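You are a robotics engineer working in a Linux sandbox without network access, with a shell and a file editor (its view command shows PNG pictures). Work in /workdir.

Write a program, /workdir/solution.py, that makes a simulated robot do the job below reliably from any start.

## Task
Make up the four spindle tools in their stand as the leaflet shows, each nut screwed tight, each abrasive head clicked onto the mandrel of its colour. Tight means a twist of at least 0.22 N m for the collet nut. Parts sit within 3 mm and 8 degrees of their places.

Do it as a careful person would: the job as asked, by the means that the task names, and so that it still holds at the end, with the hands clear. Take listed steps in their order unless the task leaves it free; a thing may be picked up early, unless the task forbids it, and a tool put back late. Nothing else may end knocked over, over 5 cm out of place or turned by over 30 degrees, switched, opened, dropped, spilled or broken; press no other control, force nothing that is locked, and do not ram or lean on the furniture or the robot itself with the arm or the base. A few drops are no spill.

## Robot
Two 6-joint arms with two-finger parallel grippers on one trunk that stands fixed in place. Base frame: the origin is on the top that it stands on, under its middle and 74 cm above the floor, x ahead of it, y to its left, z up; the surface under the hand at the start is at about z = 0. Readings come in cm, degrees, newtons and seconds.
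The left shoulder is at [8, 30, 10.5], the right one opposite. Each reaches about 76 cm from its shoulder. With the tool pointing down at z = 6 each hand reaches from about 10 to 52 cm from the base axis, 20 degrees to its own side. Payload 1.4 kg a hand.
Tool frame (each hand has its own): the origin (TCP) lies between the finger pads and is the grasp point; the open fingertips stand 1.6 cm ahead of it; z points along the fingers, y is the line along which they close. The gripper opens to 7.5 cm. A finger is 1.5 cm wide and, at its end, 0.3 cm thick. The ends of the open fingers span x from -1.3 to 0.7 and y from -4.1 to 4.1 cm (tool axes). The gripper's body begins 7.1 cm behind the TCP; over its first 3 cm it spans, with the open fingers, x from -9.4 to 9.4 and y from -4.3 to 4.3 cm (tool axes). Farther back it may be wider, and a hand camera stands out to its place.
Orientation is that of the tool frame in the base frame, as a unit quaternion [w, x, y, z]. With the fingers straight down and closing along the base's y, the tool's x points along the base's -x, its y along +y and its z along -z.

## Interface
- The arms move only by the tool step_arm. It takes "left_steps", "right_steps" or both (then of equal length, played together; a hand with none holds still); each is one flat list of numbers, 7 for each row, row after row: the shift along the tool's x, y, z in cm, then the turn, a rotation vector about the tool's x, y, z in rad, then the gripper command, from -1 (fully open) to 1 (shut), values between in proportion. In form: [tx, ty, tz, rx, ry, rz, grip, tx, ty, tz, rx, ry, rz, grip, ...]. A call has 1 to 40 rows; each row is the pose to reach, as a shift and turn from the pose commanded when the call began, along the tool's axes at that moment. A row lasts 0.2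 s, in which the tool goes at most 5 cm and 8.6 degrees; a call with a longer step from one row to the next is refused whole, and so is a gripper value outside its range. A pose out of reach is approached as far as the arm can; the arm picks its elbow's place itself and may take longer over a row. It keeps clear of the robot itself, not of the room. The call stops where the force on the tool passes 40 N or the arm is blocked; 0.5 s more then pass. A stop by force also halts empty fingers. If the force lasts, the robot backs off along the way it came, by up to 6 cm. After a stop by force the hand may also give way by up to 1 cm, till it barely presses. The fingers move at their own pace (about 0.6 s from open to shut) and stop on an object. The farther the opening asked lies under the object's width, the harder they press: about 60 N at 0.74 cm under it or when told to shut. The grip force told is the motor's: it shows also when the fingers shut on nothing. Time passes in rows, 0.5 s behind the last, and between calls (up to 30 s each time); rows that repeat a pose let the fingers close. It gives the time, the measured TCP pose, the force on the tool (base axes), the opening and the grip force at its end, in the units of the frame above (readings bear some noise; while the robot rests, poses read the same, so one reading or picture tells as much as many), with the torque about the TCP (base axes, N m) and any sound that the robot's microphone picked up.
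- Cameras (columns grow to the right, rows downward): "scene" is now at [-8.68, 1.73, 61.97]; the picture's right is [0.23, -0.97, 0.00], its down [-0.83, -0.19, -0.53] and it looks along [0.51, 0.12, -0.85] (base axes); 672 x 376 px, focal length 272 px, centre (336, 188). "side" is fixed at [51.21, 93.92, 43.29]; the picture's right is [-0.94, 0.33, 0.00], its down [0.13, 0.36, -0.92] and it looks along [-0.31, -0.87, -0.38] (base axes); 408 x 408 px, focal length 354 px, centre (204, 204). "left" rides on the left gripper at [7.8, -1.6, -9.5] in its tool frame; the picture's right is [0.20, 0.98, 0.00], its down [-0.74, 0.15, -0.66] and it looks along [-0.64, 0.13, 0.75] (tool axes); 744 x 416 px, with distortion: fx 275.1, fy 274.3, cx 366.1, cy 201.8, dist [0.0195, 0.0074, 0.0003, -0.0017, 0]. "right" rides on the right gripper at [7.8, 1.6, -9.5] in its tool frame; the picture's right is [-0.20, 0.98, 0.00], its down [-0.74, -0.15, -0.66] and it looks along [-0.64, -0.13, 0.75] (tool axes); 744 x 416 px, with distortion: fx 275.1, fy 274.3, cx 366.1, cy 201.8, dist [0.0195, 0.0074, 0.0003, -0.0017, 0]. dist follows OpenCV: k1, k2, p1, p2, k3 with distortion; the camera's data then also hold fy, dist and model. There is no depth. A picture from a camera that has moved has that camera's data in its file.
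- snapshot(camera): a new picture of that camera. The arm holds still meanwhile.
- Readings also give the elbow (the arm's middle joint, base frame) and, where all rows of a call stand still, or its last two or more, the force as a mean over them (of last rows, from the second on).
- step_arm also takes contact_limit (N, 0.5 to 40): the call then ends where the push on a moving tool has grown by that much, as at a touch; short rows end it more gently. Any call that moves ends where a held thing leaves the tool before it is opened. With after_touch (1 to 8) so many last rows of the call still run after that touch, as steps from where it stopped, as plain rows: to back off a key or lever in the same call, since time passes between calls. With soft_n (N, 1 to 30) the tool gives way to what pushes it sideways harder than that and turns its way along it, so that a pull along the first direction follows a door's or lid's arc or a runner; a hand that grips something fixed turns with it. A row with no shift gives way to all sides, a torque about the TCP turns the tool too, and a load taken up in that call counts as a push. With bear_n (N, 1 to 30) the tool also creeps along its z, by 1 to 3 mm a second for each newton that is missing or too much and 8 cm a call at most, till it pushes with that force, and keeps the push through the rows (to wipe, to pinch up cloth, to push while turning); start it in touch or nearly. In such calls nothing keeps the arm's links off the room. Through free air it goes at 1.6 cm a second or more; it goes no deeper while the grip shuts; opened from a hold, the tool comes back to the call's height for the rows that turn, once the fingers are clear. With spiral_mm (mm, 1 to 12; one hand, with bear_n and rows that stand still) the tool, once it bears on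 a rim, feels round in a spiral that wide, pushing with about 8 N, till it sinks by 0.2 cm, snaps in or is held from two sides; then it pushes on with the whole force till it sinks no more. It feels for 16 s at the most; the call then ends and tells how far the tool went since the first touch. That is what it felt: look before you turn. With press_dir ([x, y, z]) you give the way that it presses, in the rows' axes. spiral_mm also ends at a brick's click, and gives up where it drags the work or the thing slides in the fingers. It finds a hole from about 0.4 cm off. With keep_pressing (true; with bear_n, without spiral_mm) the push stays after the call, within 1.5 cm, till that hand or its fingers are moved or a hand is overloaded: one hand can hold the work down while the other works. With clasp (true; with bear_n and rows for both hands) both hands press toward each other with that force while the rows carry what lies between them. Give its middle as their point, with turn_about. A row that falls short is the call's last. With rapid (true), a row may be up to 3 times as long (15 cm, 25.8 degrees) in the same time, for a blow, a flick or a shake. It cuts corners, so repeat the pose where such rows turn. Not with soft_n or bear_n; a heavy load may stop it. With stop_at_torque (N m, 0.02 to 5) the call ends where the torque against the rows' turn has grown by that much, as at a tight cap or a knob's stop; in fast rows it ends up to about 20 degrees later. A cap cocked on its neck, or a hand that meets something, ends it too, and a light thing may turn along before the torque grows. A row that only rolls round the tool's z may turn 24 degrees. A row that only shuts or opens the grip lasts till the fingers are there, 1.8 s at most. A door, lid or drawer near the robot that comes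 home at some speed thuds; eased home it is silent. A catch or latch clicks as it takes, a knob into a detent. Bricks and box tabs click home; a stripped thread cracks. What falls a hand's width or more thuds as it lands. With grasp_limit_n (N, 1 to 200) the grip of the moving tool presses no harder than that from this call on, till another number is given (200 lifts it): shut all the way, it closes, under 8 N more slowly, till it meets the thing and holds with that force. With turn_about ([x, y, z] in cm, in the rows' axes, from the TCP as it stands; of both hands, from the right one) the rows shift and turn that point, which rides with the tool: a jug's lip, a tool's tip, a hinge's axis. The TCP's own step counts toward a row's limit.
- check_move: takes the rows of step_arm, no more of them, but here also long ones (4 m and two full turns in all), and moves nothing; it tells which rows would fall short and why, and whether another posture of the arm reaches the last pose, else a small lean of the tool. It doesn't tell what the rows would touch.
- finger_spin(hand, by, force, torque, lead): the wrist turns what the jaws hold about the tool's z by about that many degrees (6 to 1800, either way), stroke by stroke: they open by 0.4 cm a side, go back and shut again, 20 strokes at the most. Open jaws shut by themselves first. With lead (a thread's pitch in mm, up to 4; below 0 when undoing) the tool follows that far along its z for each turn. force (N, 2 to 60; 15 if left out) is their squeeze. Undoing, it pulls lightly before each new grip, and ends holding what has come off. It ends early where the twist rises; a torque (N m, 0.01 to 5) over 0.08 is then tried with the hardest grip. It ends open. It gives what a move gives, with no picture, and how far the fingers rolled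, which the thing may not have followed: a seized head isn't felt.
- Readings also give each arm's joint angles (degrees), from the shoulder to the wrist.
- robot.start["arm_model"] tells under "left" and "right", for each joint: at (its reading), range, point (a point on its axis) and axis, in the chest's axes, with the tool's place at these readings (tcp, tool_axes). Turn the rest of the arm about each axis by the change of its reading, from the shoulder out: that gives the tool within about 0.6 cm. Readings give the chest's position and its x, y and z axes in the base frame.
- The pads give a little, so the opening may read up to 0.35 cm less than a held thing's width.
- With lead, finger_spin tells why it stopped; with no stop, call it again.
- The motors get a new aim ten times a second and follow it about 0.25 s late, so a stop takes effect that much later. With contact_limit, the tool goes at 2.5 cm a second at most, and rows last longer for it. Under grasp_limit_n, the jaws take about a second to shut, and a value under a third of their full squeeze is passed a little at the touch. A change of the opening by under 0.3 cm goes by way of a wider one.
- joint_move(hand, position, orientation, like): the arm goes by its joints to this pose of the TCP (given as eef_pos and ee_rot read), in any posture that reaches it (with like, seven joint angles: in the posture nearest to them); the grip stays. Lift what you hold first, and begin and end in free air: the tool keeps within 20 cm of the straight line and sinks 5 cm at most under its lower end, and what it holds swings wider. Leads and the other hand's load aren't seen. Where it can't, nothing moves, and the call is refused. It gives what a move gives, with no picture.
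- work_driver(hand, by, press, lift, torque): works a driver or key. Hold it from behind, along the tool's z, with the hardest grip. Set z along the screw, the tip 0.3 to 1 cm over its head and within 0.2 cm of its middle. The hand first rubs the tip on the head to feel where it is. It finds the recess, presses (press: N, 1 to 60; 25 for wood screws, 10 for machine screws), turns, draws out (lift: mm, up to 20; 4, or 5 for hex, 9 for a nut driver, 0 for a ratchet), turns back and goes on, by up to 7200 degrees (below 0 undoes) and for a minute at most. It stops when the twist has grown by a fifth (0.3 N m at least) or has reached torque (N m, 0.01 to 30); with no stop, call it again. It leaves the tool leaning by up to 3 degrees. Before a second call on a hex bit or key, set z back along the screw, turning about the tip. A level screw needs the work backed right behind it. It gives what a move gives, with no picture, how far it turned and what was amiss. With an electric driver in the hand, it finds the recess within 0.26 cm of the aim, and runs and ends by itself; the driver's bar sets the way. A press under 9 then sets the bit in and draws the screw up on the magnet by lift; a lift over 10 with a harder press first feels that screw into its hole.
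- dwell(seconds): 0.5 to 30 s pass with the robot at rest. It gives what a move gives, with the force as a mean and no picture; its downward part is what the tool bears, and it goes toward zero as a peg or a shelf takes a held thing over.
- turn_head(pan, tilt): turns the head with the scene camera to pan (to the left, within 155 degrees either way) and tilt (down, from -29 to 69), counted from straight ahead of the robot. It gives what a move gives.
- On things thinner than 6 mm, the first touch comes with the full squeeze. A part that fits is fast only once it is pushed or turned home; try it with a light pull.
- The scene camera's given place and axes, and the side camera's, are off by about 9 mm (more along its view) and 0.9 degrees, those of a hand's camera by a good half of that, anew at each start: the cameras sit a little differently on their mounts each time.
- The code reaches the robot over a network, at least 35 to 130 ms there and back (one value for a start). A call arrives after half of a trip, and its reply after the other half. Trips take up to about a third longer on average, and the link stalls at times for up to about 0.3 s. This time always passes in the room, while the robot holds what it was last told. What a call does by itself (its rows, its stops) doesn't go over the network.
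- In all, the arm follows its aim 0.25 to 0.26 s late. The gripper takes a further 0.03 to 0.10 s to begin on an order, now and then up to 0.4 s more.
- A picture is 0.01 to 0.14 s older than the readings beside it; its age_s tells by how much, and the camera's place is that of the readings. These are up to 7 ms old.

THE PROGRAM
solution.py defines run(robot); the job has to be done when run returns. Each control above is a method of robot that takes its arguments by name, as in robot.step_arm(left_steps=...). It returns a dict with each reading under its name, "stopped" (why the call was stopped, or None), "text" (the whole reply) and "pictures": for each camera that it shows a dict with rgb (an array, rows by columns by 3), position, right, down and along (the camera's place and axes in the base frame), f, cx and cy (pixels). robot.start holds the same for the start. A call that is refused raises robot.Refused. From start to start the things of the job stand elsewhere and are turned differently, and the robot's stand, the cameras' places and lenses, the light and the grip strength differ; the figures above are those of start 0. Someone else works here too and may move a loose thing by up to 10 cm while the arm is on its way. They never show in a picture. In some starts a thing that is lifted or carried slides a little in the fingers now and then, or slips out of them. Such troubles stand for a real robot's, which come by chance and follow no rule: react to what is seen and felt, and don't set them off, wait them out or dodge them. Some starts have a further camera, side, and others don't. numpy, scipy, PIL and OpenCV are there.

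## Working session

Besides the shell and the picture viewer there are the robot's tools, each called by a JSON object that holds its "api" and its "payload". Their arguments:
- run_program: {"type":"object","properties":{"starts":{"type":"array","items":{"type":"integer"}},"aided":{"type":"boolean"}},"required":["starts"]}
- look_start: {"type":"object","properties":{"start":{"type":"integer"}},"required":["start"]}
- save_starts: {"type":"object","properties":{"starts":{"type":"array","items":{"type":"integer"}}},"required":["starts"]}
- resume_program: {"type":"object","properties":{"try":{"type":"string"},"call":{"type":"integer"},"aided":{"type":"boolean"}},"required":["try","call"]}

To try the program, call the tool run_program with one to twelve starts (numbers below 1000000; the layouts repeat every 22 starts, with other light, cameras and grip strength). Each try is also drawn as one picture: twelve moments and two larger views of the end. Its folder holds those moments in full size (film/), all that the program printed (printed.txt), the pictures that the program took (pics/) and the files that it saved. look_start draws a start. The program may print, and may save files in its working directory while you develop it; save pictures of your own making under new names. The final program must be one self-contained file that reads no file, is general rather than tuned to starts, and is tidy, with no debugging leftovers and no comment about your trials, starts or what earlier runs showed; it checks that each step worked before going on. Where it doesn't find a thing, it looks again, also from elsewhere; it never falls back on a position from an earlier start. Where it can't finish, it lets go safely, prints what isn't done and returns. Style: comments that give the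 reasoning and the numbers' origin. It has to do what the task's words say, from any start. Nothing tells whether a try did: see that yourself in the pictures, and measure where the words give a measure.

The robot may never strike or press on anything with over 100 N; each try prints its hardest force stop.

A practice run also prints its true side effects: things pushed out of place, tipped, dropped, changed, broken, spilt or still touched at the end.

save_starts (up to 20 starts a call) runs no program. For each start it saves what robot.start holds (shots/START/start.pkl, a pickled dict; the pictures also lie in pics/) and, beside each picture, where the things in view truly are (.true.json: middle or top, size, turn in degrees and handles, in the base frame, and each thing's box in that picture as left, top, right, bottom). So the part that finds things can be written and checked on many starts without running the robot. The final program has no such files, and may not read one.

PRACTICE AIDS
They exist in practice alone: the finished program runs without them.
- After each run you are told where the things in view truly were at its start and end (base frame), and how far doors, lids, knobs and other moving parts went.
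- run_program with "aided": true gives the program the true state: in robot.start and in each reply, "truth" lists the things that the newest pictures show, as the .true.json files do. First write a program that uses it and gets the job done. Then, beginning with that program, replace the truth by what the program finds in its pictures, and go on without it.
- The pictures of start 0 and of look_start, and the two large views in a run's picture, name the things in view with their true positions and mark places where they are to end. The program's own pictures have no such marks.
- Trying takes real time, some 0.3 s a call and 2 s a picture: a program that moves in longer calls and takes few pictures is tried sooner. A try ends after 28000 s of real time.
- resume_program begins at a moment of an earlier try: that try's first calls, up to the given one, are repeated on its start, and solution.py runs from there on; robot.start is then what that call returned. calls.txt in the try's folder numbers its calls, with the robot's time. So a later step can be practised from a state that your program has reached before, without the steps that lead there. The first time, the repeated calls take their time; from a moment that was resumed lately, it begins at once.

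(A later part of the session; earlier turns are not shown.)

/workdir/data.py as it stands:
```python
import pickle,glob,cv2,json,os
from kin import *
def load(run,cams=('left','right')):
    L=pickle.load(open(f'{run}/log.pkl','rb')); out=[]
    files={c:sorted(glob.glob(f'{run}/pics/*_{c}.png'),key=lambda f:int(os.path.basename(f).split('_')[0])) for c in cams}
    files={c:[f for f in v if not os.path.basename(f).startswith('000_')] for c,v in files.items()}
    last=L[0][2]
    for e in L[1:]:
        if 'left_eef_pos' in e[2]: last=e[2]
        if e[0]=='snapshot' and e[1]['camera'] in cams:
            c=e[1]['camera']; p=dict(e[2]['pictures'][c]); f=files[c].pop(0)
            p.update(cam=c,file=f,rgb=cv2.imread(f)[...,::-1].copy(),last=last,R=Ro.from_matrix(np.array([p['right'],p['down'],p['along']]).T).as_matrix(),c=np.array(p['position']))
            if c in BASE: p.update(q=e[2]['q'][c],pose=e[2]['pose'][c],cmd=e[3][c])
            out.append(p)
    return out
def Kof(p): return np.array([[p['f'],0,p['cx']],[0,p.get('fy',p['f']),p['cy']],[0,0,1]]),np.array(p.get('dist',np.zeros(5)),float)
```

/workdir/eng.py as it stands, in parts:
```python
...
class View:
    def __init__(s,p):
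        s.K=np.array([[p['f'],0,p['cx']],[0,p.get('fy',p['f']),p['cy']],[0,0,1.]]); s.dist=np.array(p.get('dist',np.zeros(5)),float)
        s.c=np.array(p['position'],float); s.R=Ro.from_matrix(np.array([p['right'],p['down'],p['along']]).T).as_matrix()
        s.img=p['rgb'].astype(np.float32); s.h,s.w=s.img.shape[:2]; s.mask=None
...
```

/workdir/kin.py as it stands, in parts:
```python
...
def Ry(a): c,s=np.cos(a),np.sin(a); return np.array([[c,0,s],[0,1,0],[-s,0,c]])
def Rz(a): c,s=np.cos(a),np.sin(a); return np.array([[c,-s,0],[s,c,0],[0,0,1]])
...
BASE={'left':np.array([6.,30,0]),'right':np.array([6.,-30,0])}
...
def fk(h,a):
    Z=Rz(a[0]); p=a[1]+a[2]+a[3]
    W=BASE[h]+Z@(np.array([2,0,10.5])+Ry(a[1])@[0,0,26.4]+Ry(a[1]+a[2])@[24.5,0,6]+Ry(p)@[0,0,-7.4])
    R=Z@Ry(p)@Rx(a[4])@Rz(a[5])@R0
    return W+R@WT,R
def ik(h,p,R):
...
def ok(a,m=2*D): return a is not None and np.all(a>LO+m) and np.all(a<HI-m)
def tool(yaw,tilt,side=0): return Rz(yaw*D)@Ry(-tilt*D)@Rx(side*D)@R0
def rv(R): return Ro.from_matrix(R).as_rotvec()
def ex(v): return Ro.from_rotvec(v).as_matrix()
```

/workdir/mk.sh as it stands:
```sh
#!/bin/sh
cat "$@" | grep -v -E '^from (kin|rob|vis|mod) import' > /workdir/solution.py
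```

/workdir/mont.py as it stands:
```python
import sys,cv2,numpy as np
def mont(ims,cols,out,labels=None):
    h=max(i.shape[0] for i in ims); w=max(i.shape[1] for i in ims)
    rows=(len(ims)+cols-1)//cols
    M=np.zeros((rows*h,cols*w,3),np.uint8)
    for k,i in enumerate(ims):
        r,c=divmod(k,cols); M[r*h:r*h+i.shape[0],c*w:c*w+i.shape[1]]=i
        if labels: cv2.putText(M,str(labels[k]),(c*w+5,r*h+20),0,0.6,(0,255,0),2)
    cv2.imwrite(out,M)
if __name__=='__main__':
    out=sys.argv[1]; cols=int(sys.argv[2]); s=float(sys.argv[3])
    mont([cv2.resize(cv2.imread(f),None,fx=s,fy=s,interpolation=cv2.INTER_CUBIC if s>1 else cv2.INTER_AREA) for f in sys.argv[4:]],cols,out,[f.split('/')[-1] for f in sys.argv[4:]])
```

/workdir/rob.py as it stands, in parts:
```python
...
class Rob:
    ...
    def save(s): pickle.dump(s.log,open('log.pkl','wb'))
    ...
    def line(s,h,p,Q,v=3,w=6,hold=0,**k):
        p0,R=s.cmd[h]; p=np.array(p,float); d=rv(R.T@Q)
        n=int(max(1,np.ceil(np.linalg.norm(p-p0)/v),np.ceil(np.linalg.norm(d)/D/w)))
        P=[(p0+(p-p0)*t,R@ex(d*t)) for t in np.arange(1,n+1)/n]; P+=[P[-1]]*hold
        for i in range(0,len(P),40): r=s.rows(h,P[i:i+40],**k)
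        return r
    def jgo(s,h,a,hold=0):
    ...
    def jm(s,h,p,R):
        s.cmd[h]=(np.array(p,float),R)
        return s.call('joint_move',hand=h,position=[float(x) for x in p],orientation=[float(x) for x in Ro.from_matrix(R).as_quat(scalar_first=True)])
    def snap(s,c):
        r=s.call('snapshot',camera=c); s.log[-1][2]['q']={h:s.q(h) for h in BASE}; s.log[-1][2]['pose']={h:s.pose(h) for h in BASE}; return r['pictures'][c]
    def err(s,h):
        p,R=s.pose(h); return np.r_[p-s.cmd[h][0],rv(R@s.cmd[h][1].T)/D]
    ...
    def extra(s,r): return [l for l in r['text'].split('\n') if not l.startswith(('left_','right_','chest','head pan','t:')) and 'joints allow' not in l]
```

View /workdir/tmp/a.png

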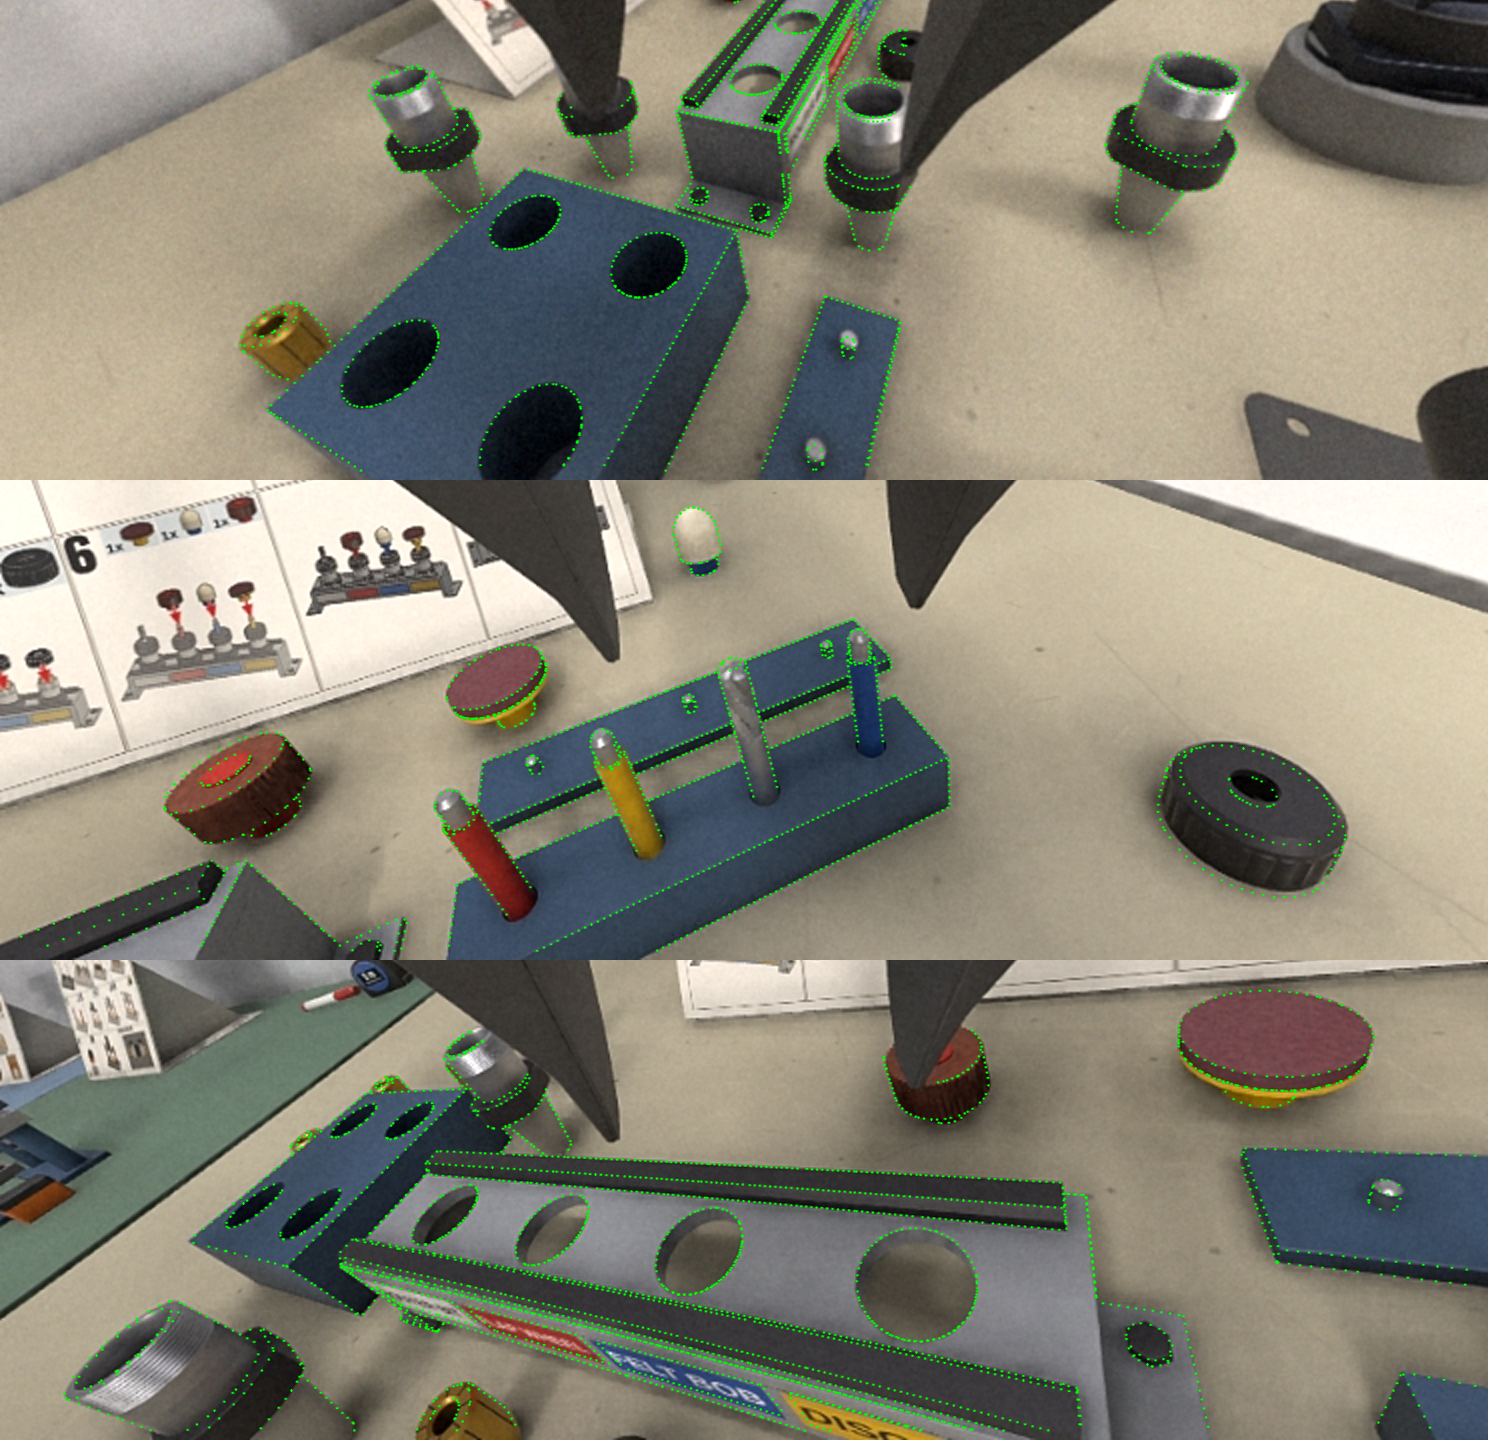

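```bash
cd /workdir; export OMP_NUM_THREADS=1; python3 meas.py "[3,2,2,1.5,1.5,1.5,1.5,1.5,1.5,1.5]" 23=26.0,-43.9 | tail -5
cat > kfit.py <<'E'
from data import *
from scipy.optimize import least_squares
V=load('runs/005_start6');C,R,B,dim=pickle.load(open('tmp/meas.pkl','rb'))
for h in BASE:
    I=[i for i,v in enumerate(V) if v['cam']==h]
    T=np.array([np.r_[V[i]['pose'][1].T@(V[i]['c']-V[i]['pose'][0]),rv(V[i]['pose'][1].T@V[i]['R'])/D] for i in I])
    if h=='left': print((T-T.mean(0))[:6]); print(np.array([np.r_[fk(h,V[i]['q'])[0]-V[i]['pose'][0]] for i in I[:4]]))
    mp,mR=T.mean(0)[:3],ex(T.mean(0)[3:]*D)
    Q=np.array([V[i]['q'] for i in I]); Q2=np.array([ik(h,V[i]['c']-V[i]['R']@mR.T@mp,V[i]['R']@mR.T) for i in I])
    def grav(a):
        # torque of unit masses: (joint, mass)
        def pts(a):
            Z=Rz(a[0]);e=Ry(a[1])@[0,0,26.4];w=e+Ry(a[1]+a[2])@[24.5,0,6];p,R=fk(h,a)
            return np.array([e[2],w[2],(p+R@[-3.5,0,-11])[2]])
        return np.array([(pts(a+1e-5*e)-pts(a))/1e-5 for e in np.eye(6)])
    for name,QQ in(('q',Q),('qcam',Q2)):
      G=np.array([grav(a) for a in QQ])@[1.,1.2,1.]
      sg=np.sign(np.diff(np.vstack([QQ[:1],QQ]),axis=0))
      for mode in range(5):
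        def res(x):
            o=[]
            for n,i in enumerate(I):
                dq=x[:6]*D+(mode>=1)*x[12:18]*G[n]/100*D+(mode>=2)*x[18:24]*sg[n]*D+(mode>=4)*x[30:36]*D*(QQ[n]-QQ.mean(0))
                p,Rr=fk(h,QQ[n]+dq)
                if mode>=3: Z=ex(x[24:27]*D); p=BASE[h]+Z@(p-BASE[h])+x[27:30]; Rr=Z@Rr
                o.append(np.r_[(p+Rr@(mp+x[6:9])-C[i])*10,rv(Rr@mR@ex(x[9:12]*D)@R[i].T)/D*4])
            return np.r_[np.concatenate(o),x*.3,x[6:12]*1]
        s=least_squares(res,np.zeros(36),loss='soft_l1'); r=s.fun[:len(I)*6].reshape(-1,6)/[1,1,1,4,4,4]
        print(h,name,mode,'rms',np.sqrt((r**2).mean(0)).round(2), s.x.round(2).reshape(-1,6)[:[2,3,4,5,6][mode]].tolist() if name=='q' and mode in(1,2,4) else '')
E
python3 kfit.py
```

```text
3 92592 0.244; 2 91788 0.246; 2 91689 0.238; 1.5 89849 0.227; 1.5 89823 0.222; 1.5 89847 0.221; 1.5 89818 0.219; 1.5 89963 0.22; 1.5 90415 0.221; 1.5 90755 0.222; 
sx=3.18 sy=15.01 sz=6.02 th=0.87 wy=14.23 ap=2.16 rc=6.40 rt=2.20 ri=1.98 ro=3.00 ry=14.50 rz=6.70 fy=17.20 fz=0.38 pit=7.21 hr=1.60 lw=3.27 l0=2.94 l1=5.10 bx=2.01 by=16.21 br=0.52 bz=0.75 kx=6.49 kz=5.17 kp=3.60 kr=1.65 mx=1.80 my=9.01 mz=2.96 px=1.79 py=9.00 pz=0.72 pp=4.48 pr=0.27 ph=1.47 qx=1.99 qy=10.50 qp=7.81 c0=0.84 c1=1.55 cz1=4.65 cf=2.29 cfl=1.88 cz2=6.17 cn=1.59 cb=1.30 or0=0.91 or1=1.19 oz1=1.23 oz2=3.10 or2=1.05 ob=0.60 n0=1.89 n1=2.11 nz1=0.08 nz2=1.81 n2=1.80 nb=0.58 mr=0.47 ms=7.22 mp=0.36 wh=1.02 wz=1.48 wr=2.16 wi=0.88 fh=1.05 fz1=1.38 fr=1.59 fz2=3.48 f1=1.15 fz3=4.40 f2=0.35 dh=1.00 dz=2.34 dr=2.49 dz1=2.34 dz2=3.00 dz0=1.73
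[('stand', 33.01, 2.5, 0.0), ('block', 36.03, 30.02, 0.0), ('rack', 32.51, -27.04, -0.0), ('strip4', 24.02, 31.55, -0.0), ('strip3', 40.55, -27.86, -0.0), ('felt bob', 55.12, -32.47, 0.0), ('disc pad', 46.27, -18.64, 0.0), ('collet nut', 25.83, -44.1, 0.0)]
[[-0.02  0.   -0.   -0.    0.01  0.    0.01  0.03 -0.    0.01 -0.   -0.01 -0.01 -0.03 -0.01  0.02]
 [-0.01  0.    0.   -0.01  0.    0.01  0.03 -0.01 -0.   -0.01  0.    0.    0.    0.02 -0.02 -0.01]]
[[-0.023 -0.062  0.01   0.076  0.056 -0.029]
 [-0.02  -0.036  0.045 -0.096 -0.02   0.008]
 [-0.013 -0.056 -0.002  0.055 -0.029 -0.008]
 [ 0.006 -0.053  0.016  0.006  0.033 -0.026]
 [-0.068 -0.035 -0.02  -0.043 -0.009 -0.016]
 [-0.033  0.069 -0.041  0.046 -0.088 -0.072]]
[[ 0.029 -0.     0.002]
 [ 0.01  -0.009 -0.009]
 [-0.037 -0.01  -0.007]
 [-0.012  0.025 -0.038]]
left q 0 rms [1.37 1.36 0.56 0.19 0.24 0.15] 
left q 1 rms [1.17 1.38 0.69 0.17 0.21 0.15] [[-1.37, -0.54, -1.19, -0.08, 3.4, 0.24], [0.23, -0.08, -0.14, -0.26, -0.27, -0.24], [0.0, -0.46, -1.68, -1.44, -3.9, 0.18]]
left q 2 rms [1.15 1.37 0.66 0.18 0.2  0.14] [[-1.39, -0.52, -1.35, -0.11, 3.4, 0.26], [0.24, -0.08, -0.16, -0.27, -0.26, -0.24], [0.0, -0.45, -1.96, -1.46, -3.07, 0.35], [-0.02, -0.03, -0.0, 0.02, -0.06, -0.09]]
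left q 3 rms [0.32 0.28 0.31 0.1  0.07 0.09] 
left q 4 rms [0.31 0.27 0.32 0.08 0.07 0.09] [[-0.39, -0.21, -0.43, -0.34, 3.23, -0.23], [0.29, -0.05, -0.28, -0.29, -0.3, -0.23], [-0.0, -0.04, -1.07, -0.9, 0.05, 0.02], [-0.05, -0.03, -0.03, -0.02, -0.03, -0.03], [-0.09, -0.25, -0.39, -0.09, -0.38, 0.0], [0.03, 0.03, -0.06, -0.1, -0.51, -0.01]]
left qcam 0 rms [1.11 1.05 0.5  0.17 0.2  0.14] 
left qcam 1 rms [0.94 1.06 0.61 0.14 0.17 0.14] 
left qcam 2 rms [0.95 1.05 0.56 0.14 0.16 0.13] 
left qcam 3 rms [0.36 0.33 0.34 0.08 0.05 0.09] 
left qcam 4 rms [0.35 0.32 0.34 0.06 0.04 0.09] 
right q 0 rms [2.04 1.49 1.63 0.27 0.43 0.13] 
right q 1 rms [1.94 1.43 1.54 0.24 0.41 0.12] [[0.55, 0.55, -1.92, 1.51, -2.59, 1.23], [0.37, 0.18, -0.49, -0.31, 0.75, 0.39], [-0.0, -0.35, -1.55, -4.85, 0.46, 0.56]]
right q 2 rms [1.95 1.35 1.48 0.24 0.4  0.1 ] [[0.55, 0.47, -2.01, 1.51, -2.58, 1.23], [0.38, 0.18, -0.51, -0.31, 0.77, 0.4], [-0.0, -0.52, -1.72, -4.29, 0.96, 0.56], [-0.09, -0.04, 0.0, -0.01, -0.03, -0.02]]
right q 3 rms [1.7  0.44 1.64 0.12 0.39 0.09] 
right q 4 rms [1.7  0.45 1.68 0.11 0.4  0.09] [[0.44, 0.0, -0.23, 1.35, -2.42, 0.89], [0.32, 0.16, -0.75, -0.3, 0.71, 0.42], [-0.0, -0.43, -0.82, -2.47, -0.5, 0.16], [-0.07, -0.05, -0.0, -0.03, -0.02, -0.05], [0.13, -0.6, 0.44, 0.7, 0.15, -0.1], [0.07, 0.27, 0.03, -0.25, -0.39, 0.01]]
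right qcam 0 rms [2.02 1.24 1.71 0.27 0.44 0.12] 
right qcam 1 rms [1.93 1.19 1.6  0.25 0.41 0.12] 
right qcam 2 rms [1.95 1.11 1.55 0.24 0.4  0.09] 
right qcam 3 rms [1.71 0.4  1.76 0.11 0.4  0.09] 
right qcam 4 rms [1.71 0.39 1.8  0.1  0.41 0.09] 
```

```bash
cd /workdir
cat > exp/e4.py <<'E'
def run(robot):
    b=Rob(robot)
    for h in BASE: b.jm(h,np.array([28,BASE[h][1],22]),tool(0,20))
    for h in BASE:
        s=np.sign(BASE[h][1]); b.jgo(h,ik(h,BASE[h]+Rz(s*65*D)@[20,0,15],tool(s*65,0)))
        for g in(-1,-.5,0,.5,.75,1):
            b.grip[h]=g; b.line(h,*b.cmd[h],hold=3); b.snap(h)
        b.grip[h]=-1; b.line(h,*b.cmd[h],hold=3)
    b.jgo('left',ik('left',np.array([24,22,24]),tool(-60,35)))
    b.jgo('right',ik('right',np.array([28,-30,20]),tool(0,20)))
    h='right'
    for yaw,tilt in((170,0),(130,0),(90,0),(50,0),(10,0),(-30,0),(-60,0)):
        R=tool(yaw,tilt); p=np.array([24,-9,15.])+R@[4.4,0,0]
        a=ik(h,p,R)
        if not ok(a): print('no',yaw); continue
        b.jgo(h,a,hold=2); b.snap('scene'); b.snap('left')
    b.jgo('left',ik('left',np.array([28,14,15]),tool(-90,25)))
    for yaw,tilt in((-60,0),(-20,0),(20,0),(60,0),(100,0),(140,0)):
        R=tool(yaw,tilt); p=np.array([24,-9,15.])+R@[4.4,0,0]
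        a=ik(h,p,R)
        if not ok(a): print('no',yaw); continue
        r=b.jgo(h,a,hold=2); b.snap('left'); print(b.extra(r))
    b.save()
E
./mk.sh kin.py rob.py exp/e4.py; python3 -c "
from kin import *
for h,p,R in(('left',[24,22,24],tool(-60,35)),('left',[28,14,15],tool(-90,25)),('left',BASE['left']+Rz(65*D)@[20,0,15],tool(65,0))): print(ok(ik(h,np.array(p),R)))"
```

```text
True
True
True
```

{"api": "run_program", "payload": {"starts": [6]}}

```text
start 6: the program ran to its end; ended at 71 s after 63 calls; force stops 0; side effects: none; picture: runs/007_start6/film.png
truly, at the start (base frame, cm): collet chuck middle [24.8, 17.9, 4.8], turned 79.0 degrees; spring collet middle [39.3, 43.8, 1.7], turned -127.0 degrees; router bit middle [32.5, -29.3, 4.9], turned -90.0 degrees; collet chuck middle [49.5, 23.5, 4.8], turned -158.0 degrees; spring collet middle [48.7, 34.1, 1.7], turned -151.0 degrees; red mandrel middle [32.5, -20.3, 4.6], turned -90.0 degrees; collet chuck middle [41.7, 17.8, 4.8], turned 25.0 degrees; spring collet middle [26.7, 8.6, 1.7], turned 175.0 degrees; blue mandrel middle [32.5, -33.8, 4.6], turned -90.0 degrees; collet chuck middle [12.2, 12.2, 4.8], turned 150.0 degrees; spring collet middle [45.9, 41.8, 1.7], turned -64.0 degrees; yellow mandrel middle [32.5, -24.8, 4.6], turned -90.0 degrees; collet nut middle [17.6, -12.7, 1.2], turned -30.0 degrees; collet nut middle [26.3, 0.9, 1.2], turned -58.0 degrees; flap wheel middle [45.3, -6.9, 1.9], turned -8.0 degrees; collet nut middle [23.5, -24.8, 1.2], turned 34.0 degrees
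truly, at the end (base frame, cm): collet chuck middle [24.8, 17.9, 4.8], turned 79.0 degrees; spring collet middle [39.3, 43.8, 1.7], turned -127.0 degrees; router bit middle [32.5, -29.3, 4.9], turned -90.0 degrees; collet chuck middle [49.5, 23.5, 4.8], turned -158.0 degrees; spring collet middle [48.7, 34.1, 1.7], turned -151.0 degrees; red mandrel middle [32.5, -20.3, 4.6], turned -90.0 degrees; collet chuck middle [41.7, 17.8, 4.8], turned 25.0 degrees; spring collet middle [26.7, 8.6, 1.7], turned 175.0 degrees; blue mandrel middle [32.5, -33.8, 4.6], turned -90.0 degrees; collet chuck middle [12.2, 12.2, 4.8], turned 150.0 degrees; spring collet middle [45.9, 41.8, 1.7], turned -64.0 degrees; yellow mandrel middle [32.5, -24.8, 4.6], turned -90.0 degrees; collet nut middle [17.6, -12.7, 1.2], turned -30.0 degrees; collet nut middle [26.3, 0.9, 1.2], turned -58.0 degrees; flap wheel middle [45.3, -6.9, 1.9], turned -8.0 degrees; collet nut middle [23.5, -24.8, 1.2], turned 34.0 degrees
no 170
[]
[]
[]
[]
[]
[]
```

```bash
cd /workdir; P=$(ls -d runs/007*)/pics; ls $P/*.png | xargs -n1 basename | tr '\n' ' '; python3 mont.py tmp/a.png 2 1 $(ls $P/*left.png | sed -n '2p;4p;7p;9p;11p;13p;15p;17p')
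```

```text
000_left.png 000_right.png 000_scene.png 000_side.png 006_left.png 008_left.png 011_left.png 013_left.png 015_left.png 018_left.png 023_right.png 025_right.png 027_right.png 030_right.png 032_right.png 034_right.png 041_scene.png 042_left.png 044_scene.png 045_left.png 047_scene.png 048_left.png 050_scene.png 051_left.png 053_scene.png 054_left.png 056_scene.png 057_left.png 060_left.png 063_left.png 065_left.png 067_left.png 070_left.png 072_left.png 
```

View /workdir/tmp/a.png

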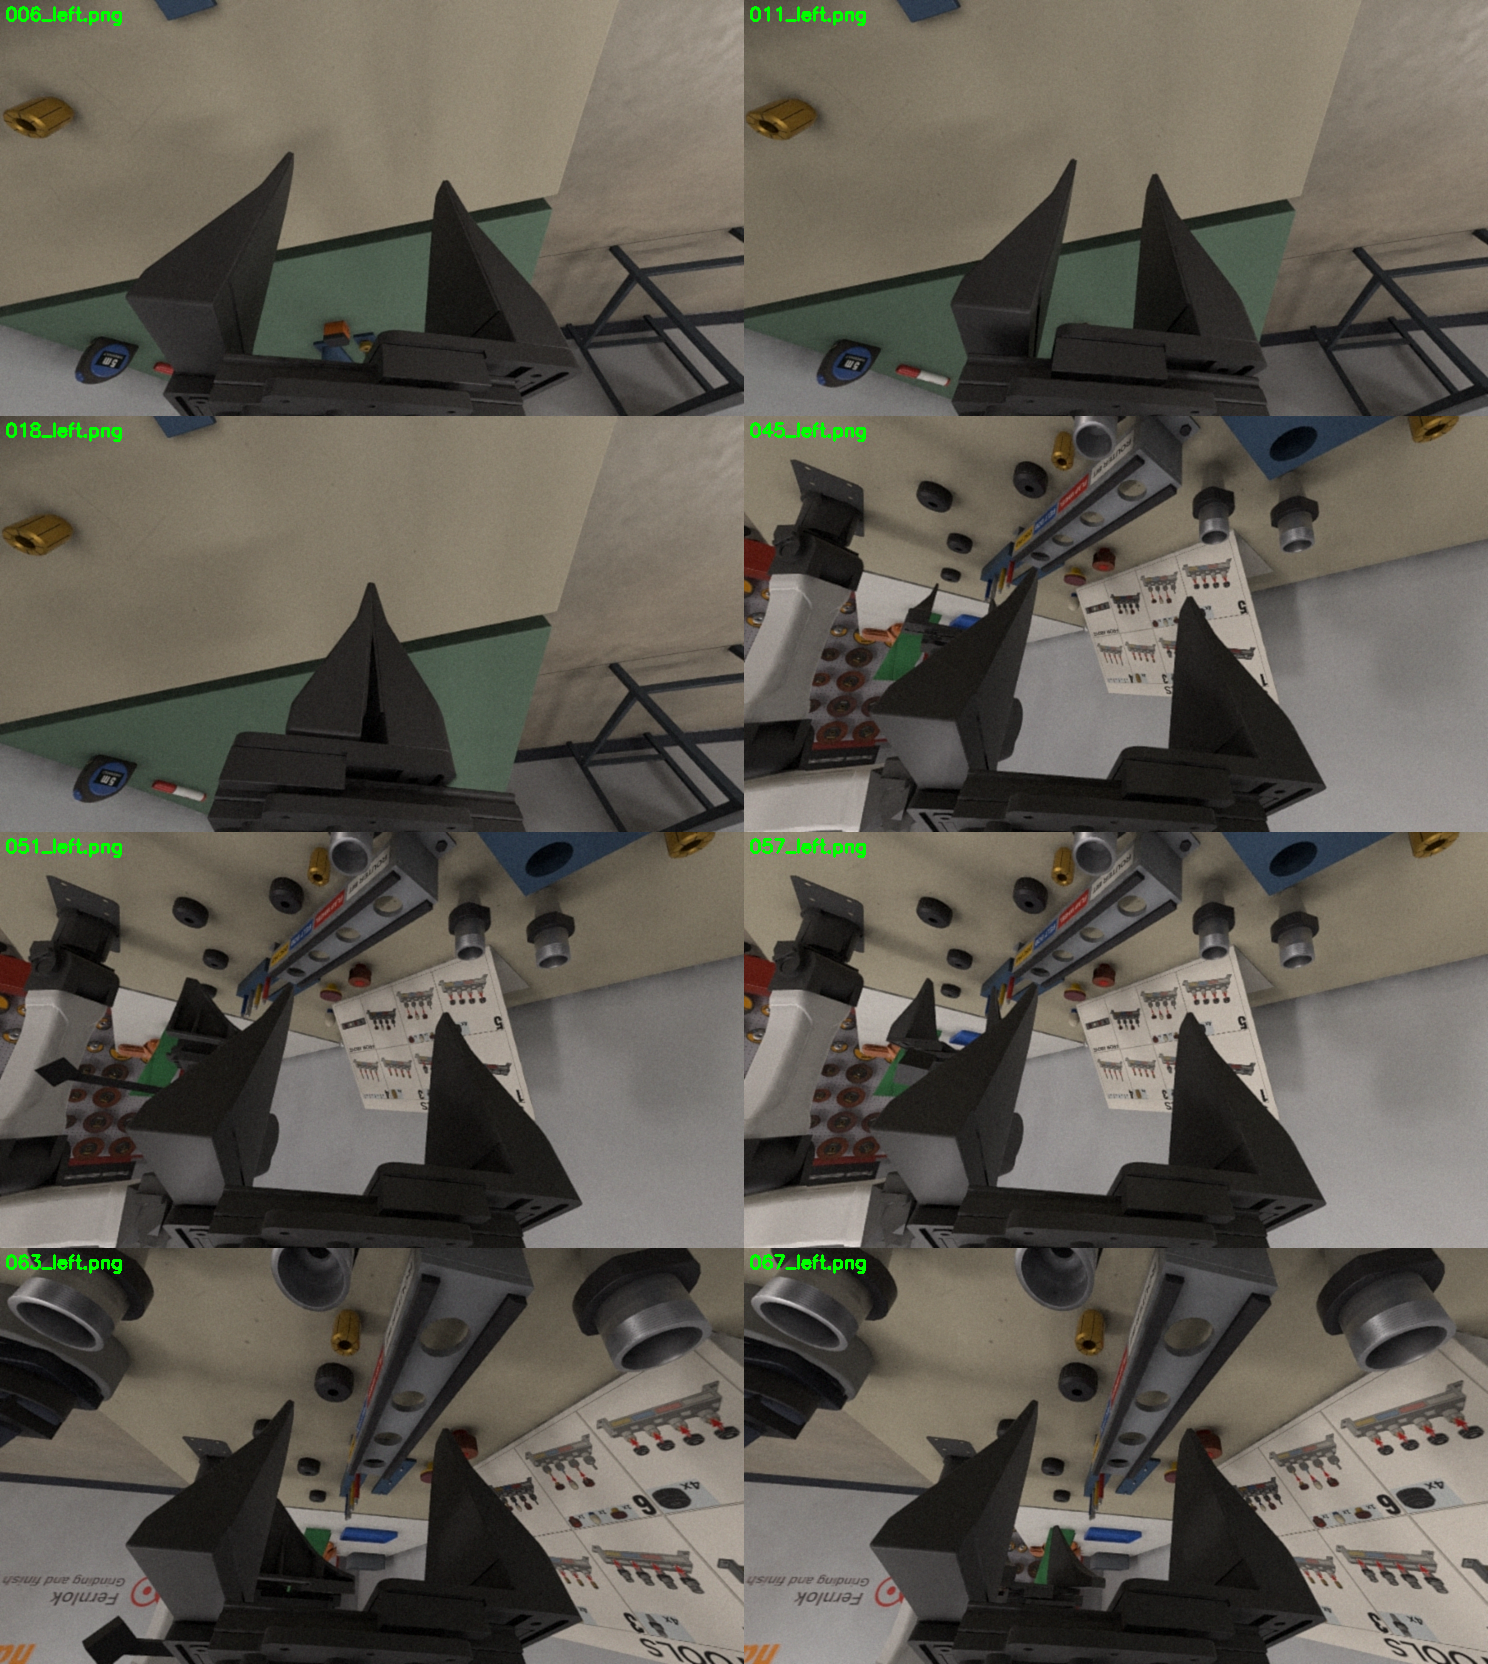

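```bash
cd /workdir; python3 - <<'E'
from mont import *
P='runs/007_start6/pics/'
def c(f,x0,y0,x1,y1,s,a=2.2): return cv2.resize(cv2.convertScaleAbs(cv2.imread(f)[y0:y1,x0:x1],alpha=a),None,fx=s,fy=s,interpolation=cv2.INTER_CUBIC)
ims=[c(P+'006_left.png',110,140,610,416,3),c(P+'023_right.png',140,130,640,406,3)]
for I,(x0,y0) in zip(ims,((110,140),(140,130))):
    for x in range(0,500,20): cv2.putText(I,str(x+x0),(x*3,12),0,.35,(0,0,255)); cv2.line(I,(x*3+1,14),(x*3+1,22),(0,0,255))
    for y in range(20,276,20): cv2.putText(I,str(y+y0),(0,y*3),0,.35,(0,0,255)); cv2.line(I,(24,y*3+1),(32,y*3+1),(0,0,255))
mont(ims,1,'tmp/a.png')
import json
for s in range(22):
    j=json.load(open(f'shots/{s}/pics/000_side.json')); print(s,j['position'],j['f'],end='; ')
E
```

```text
0 [51.21, 93.92, 43.29] 353.7; 1 [-31.3, -187.04, 50.08] 560.5; 2 [-86.84, -119.64, 81.36] 560.5; 3 [-20.23, 85.17, 46.83] 377.8; 4 [-23.13, 138.97, 49.43] 560.5; 5 [61.3, -95.53, 50.27] 392.7; 6 [-36.8, 113.31, 38.9] 505.4; 7 [-56.72, 93.41, 50.89] 524.3; 8 [22.3, 102.81, 55.78] 315.3; 9 [34.25, 114.21, 44.97] 401.6; 10 [48.89, 128.87, 65.36] 560.5; 11 [-65.92, 74.35, 61.16] 550.3; 12 [7.79, 108.36, 43.65] 350.5; 13 [-64.82, -70.77, 71.25] 537.8; 14 [-19.77, -89.96, 38.13] 440.0; 15 [-21.13, 18.76, 140.47] 482.5; 16 [-15.93, -152.17, 52.51] 496.9; 17 [67.97, -136.13, 69.34] 560.5; 18 [-62.32, 153.1, 77.0] 560.5; 19 [63.71, -149.35, 52.69] 500.3; 20 [-23.26, 111.01, 54.16] 560.5; 21 [-20.99, -135.87, 52.72] 528.8; 
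```

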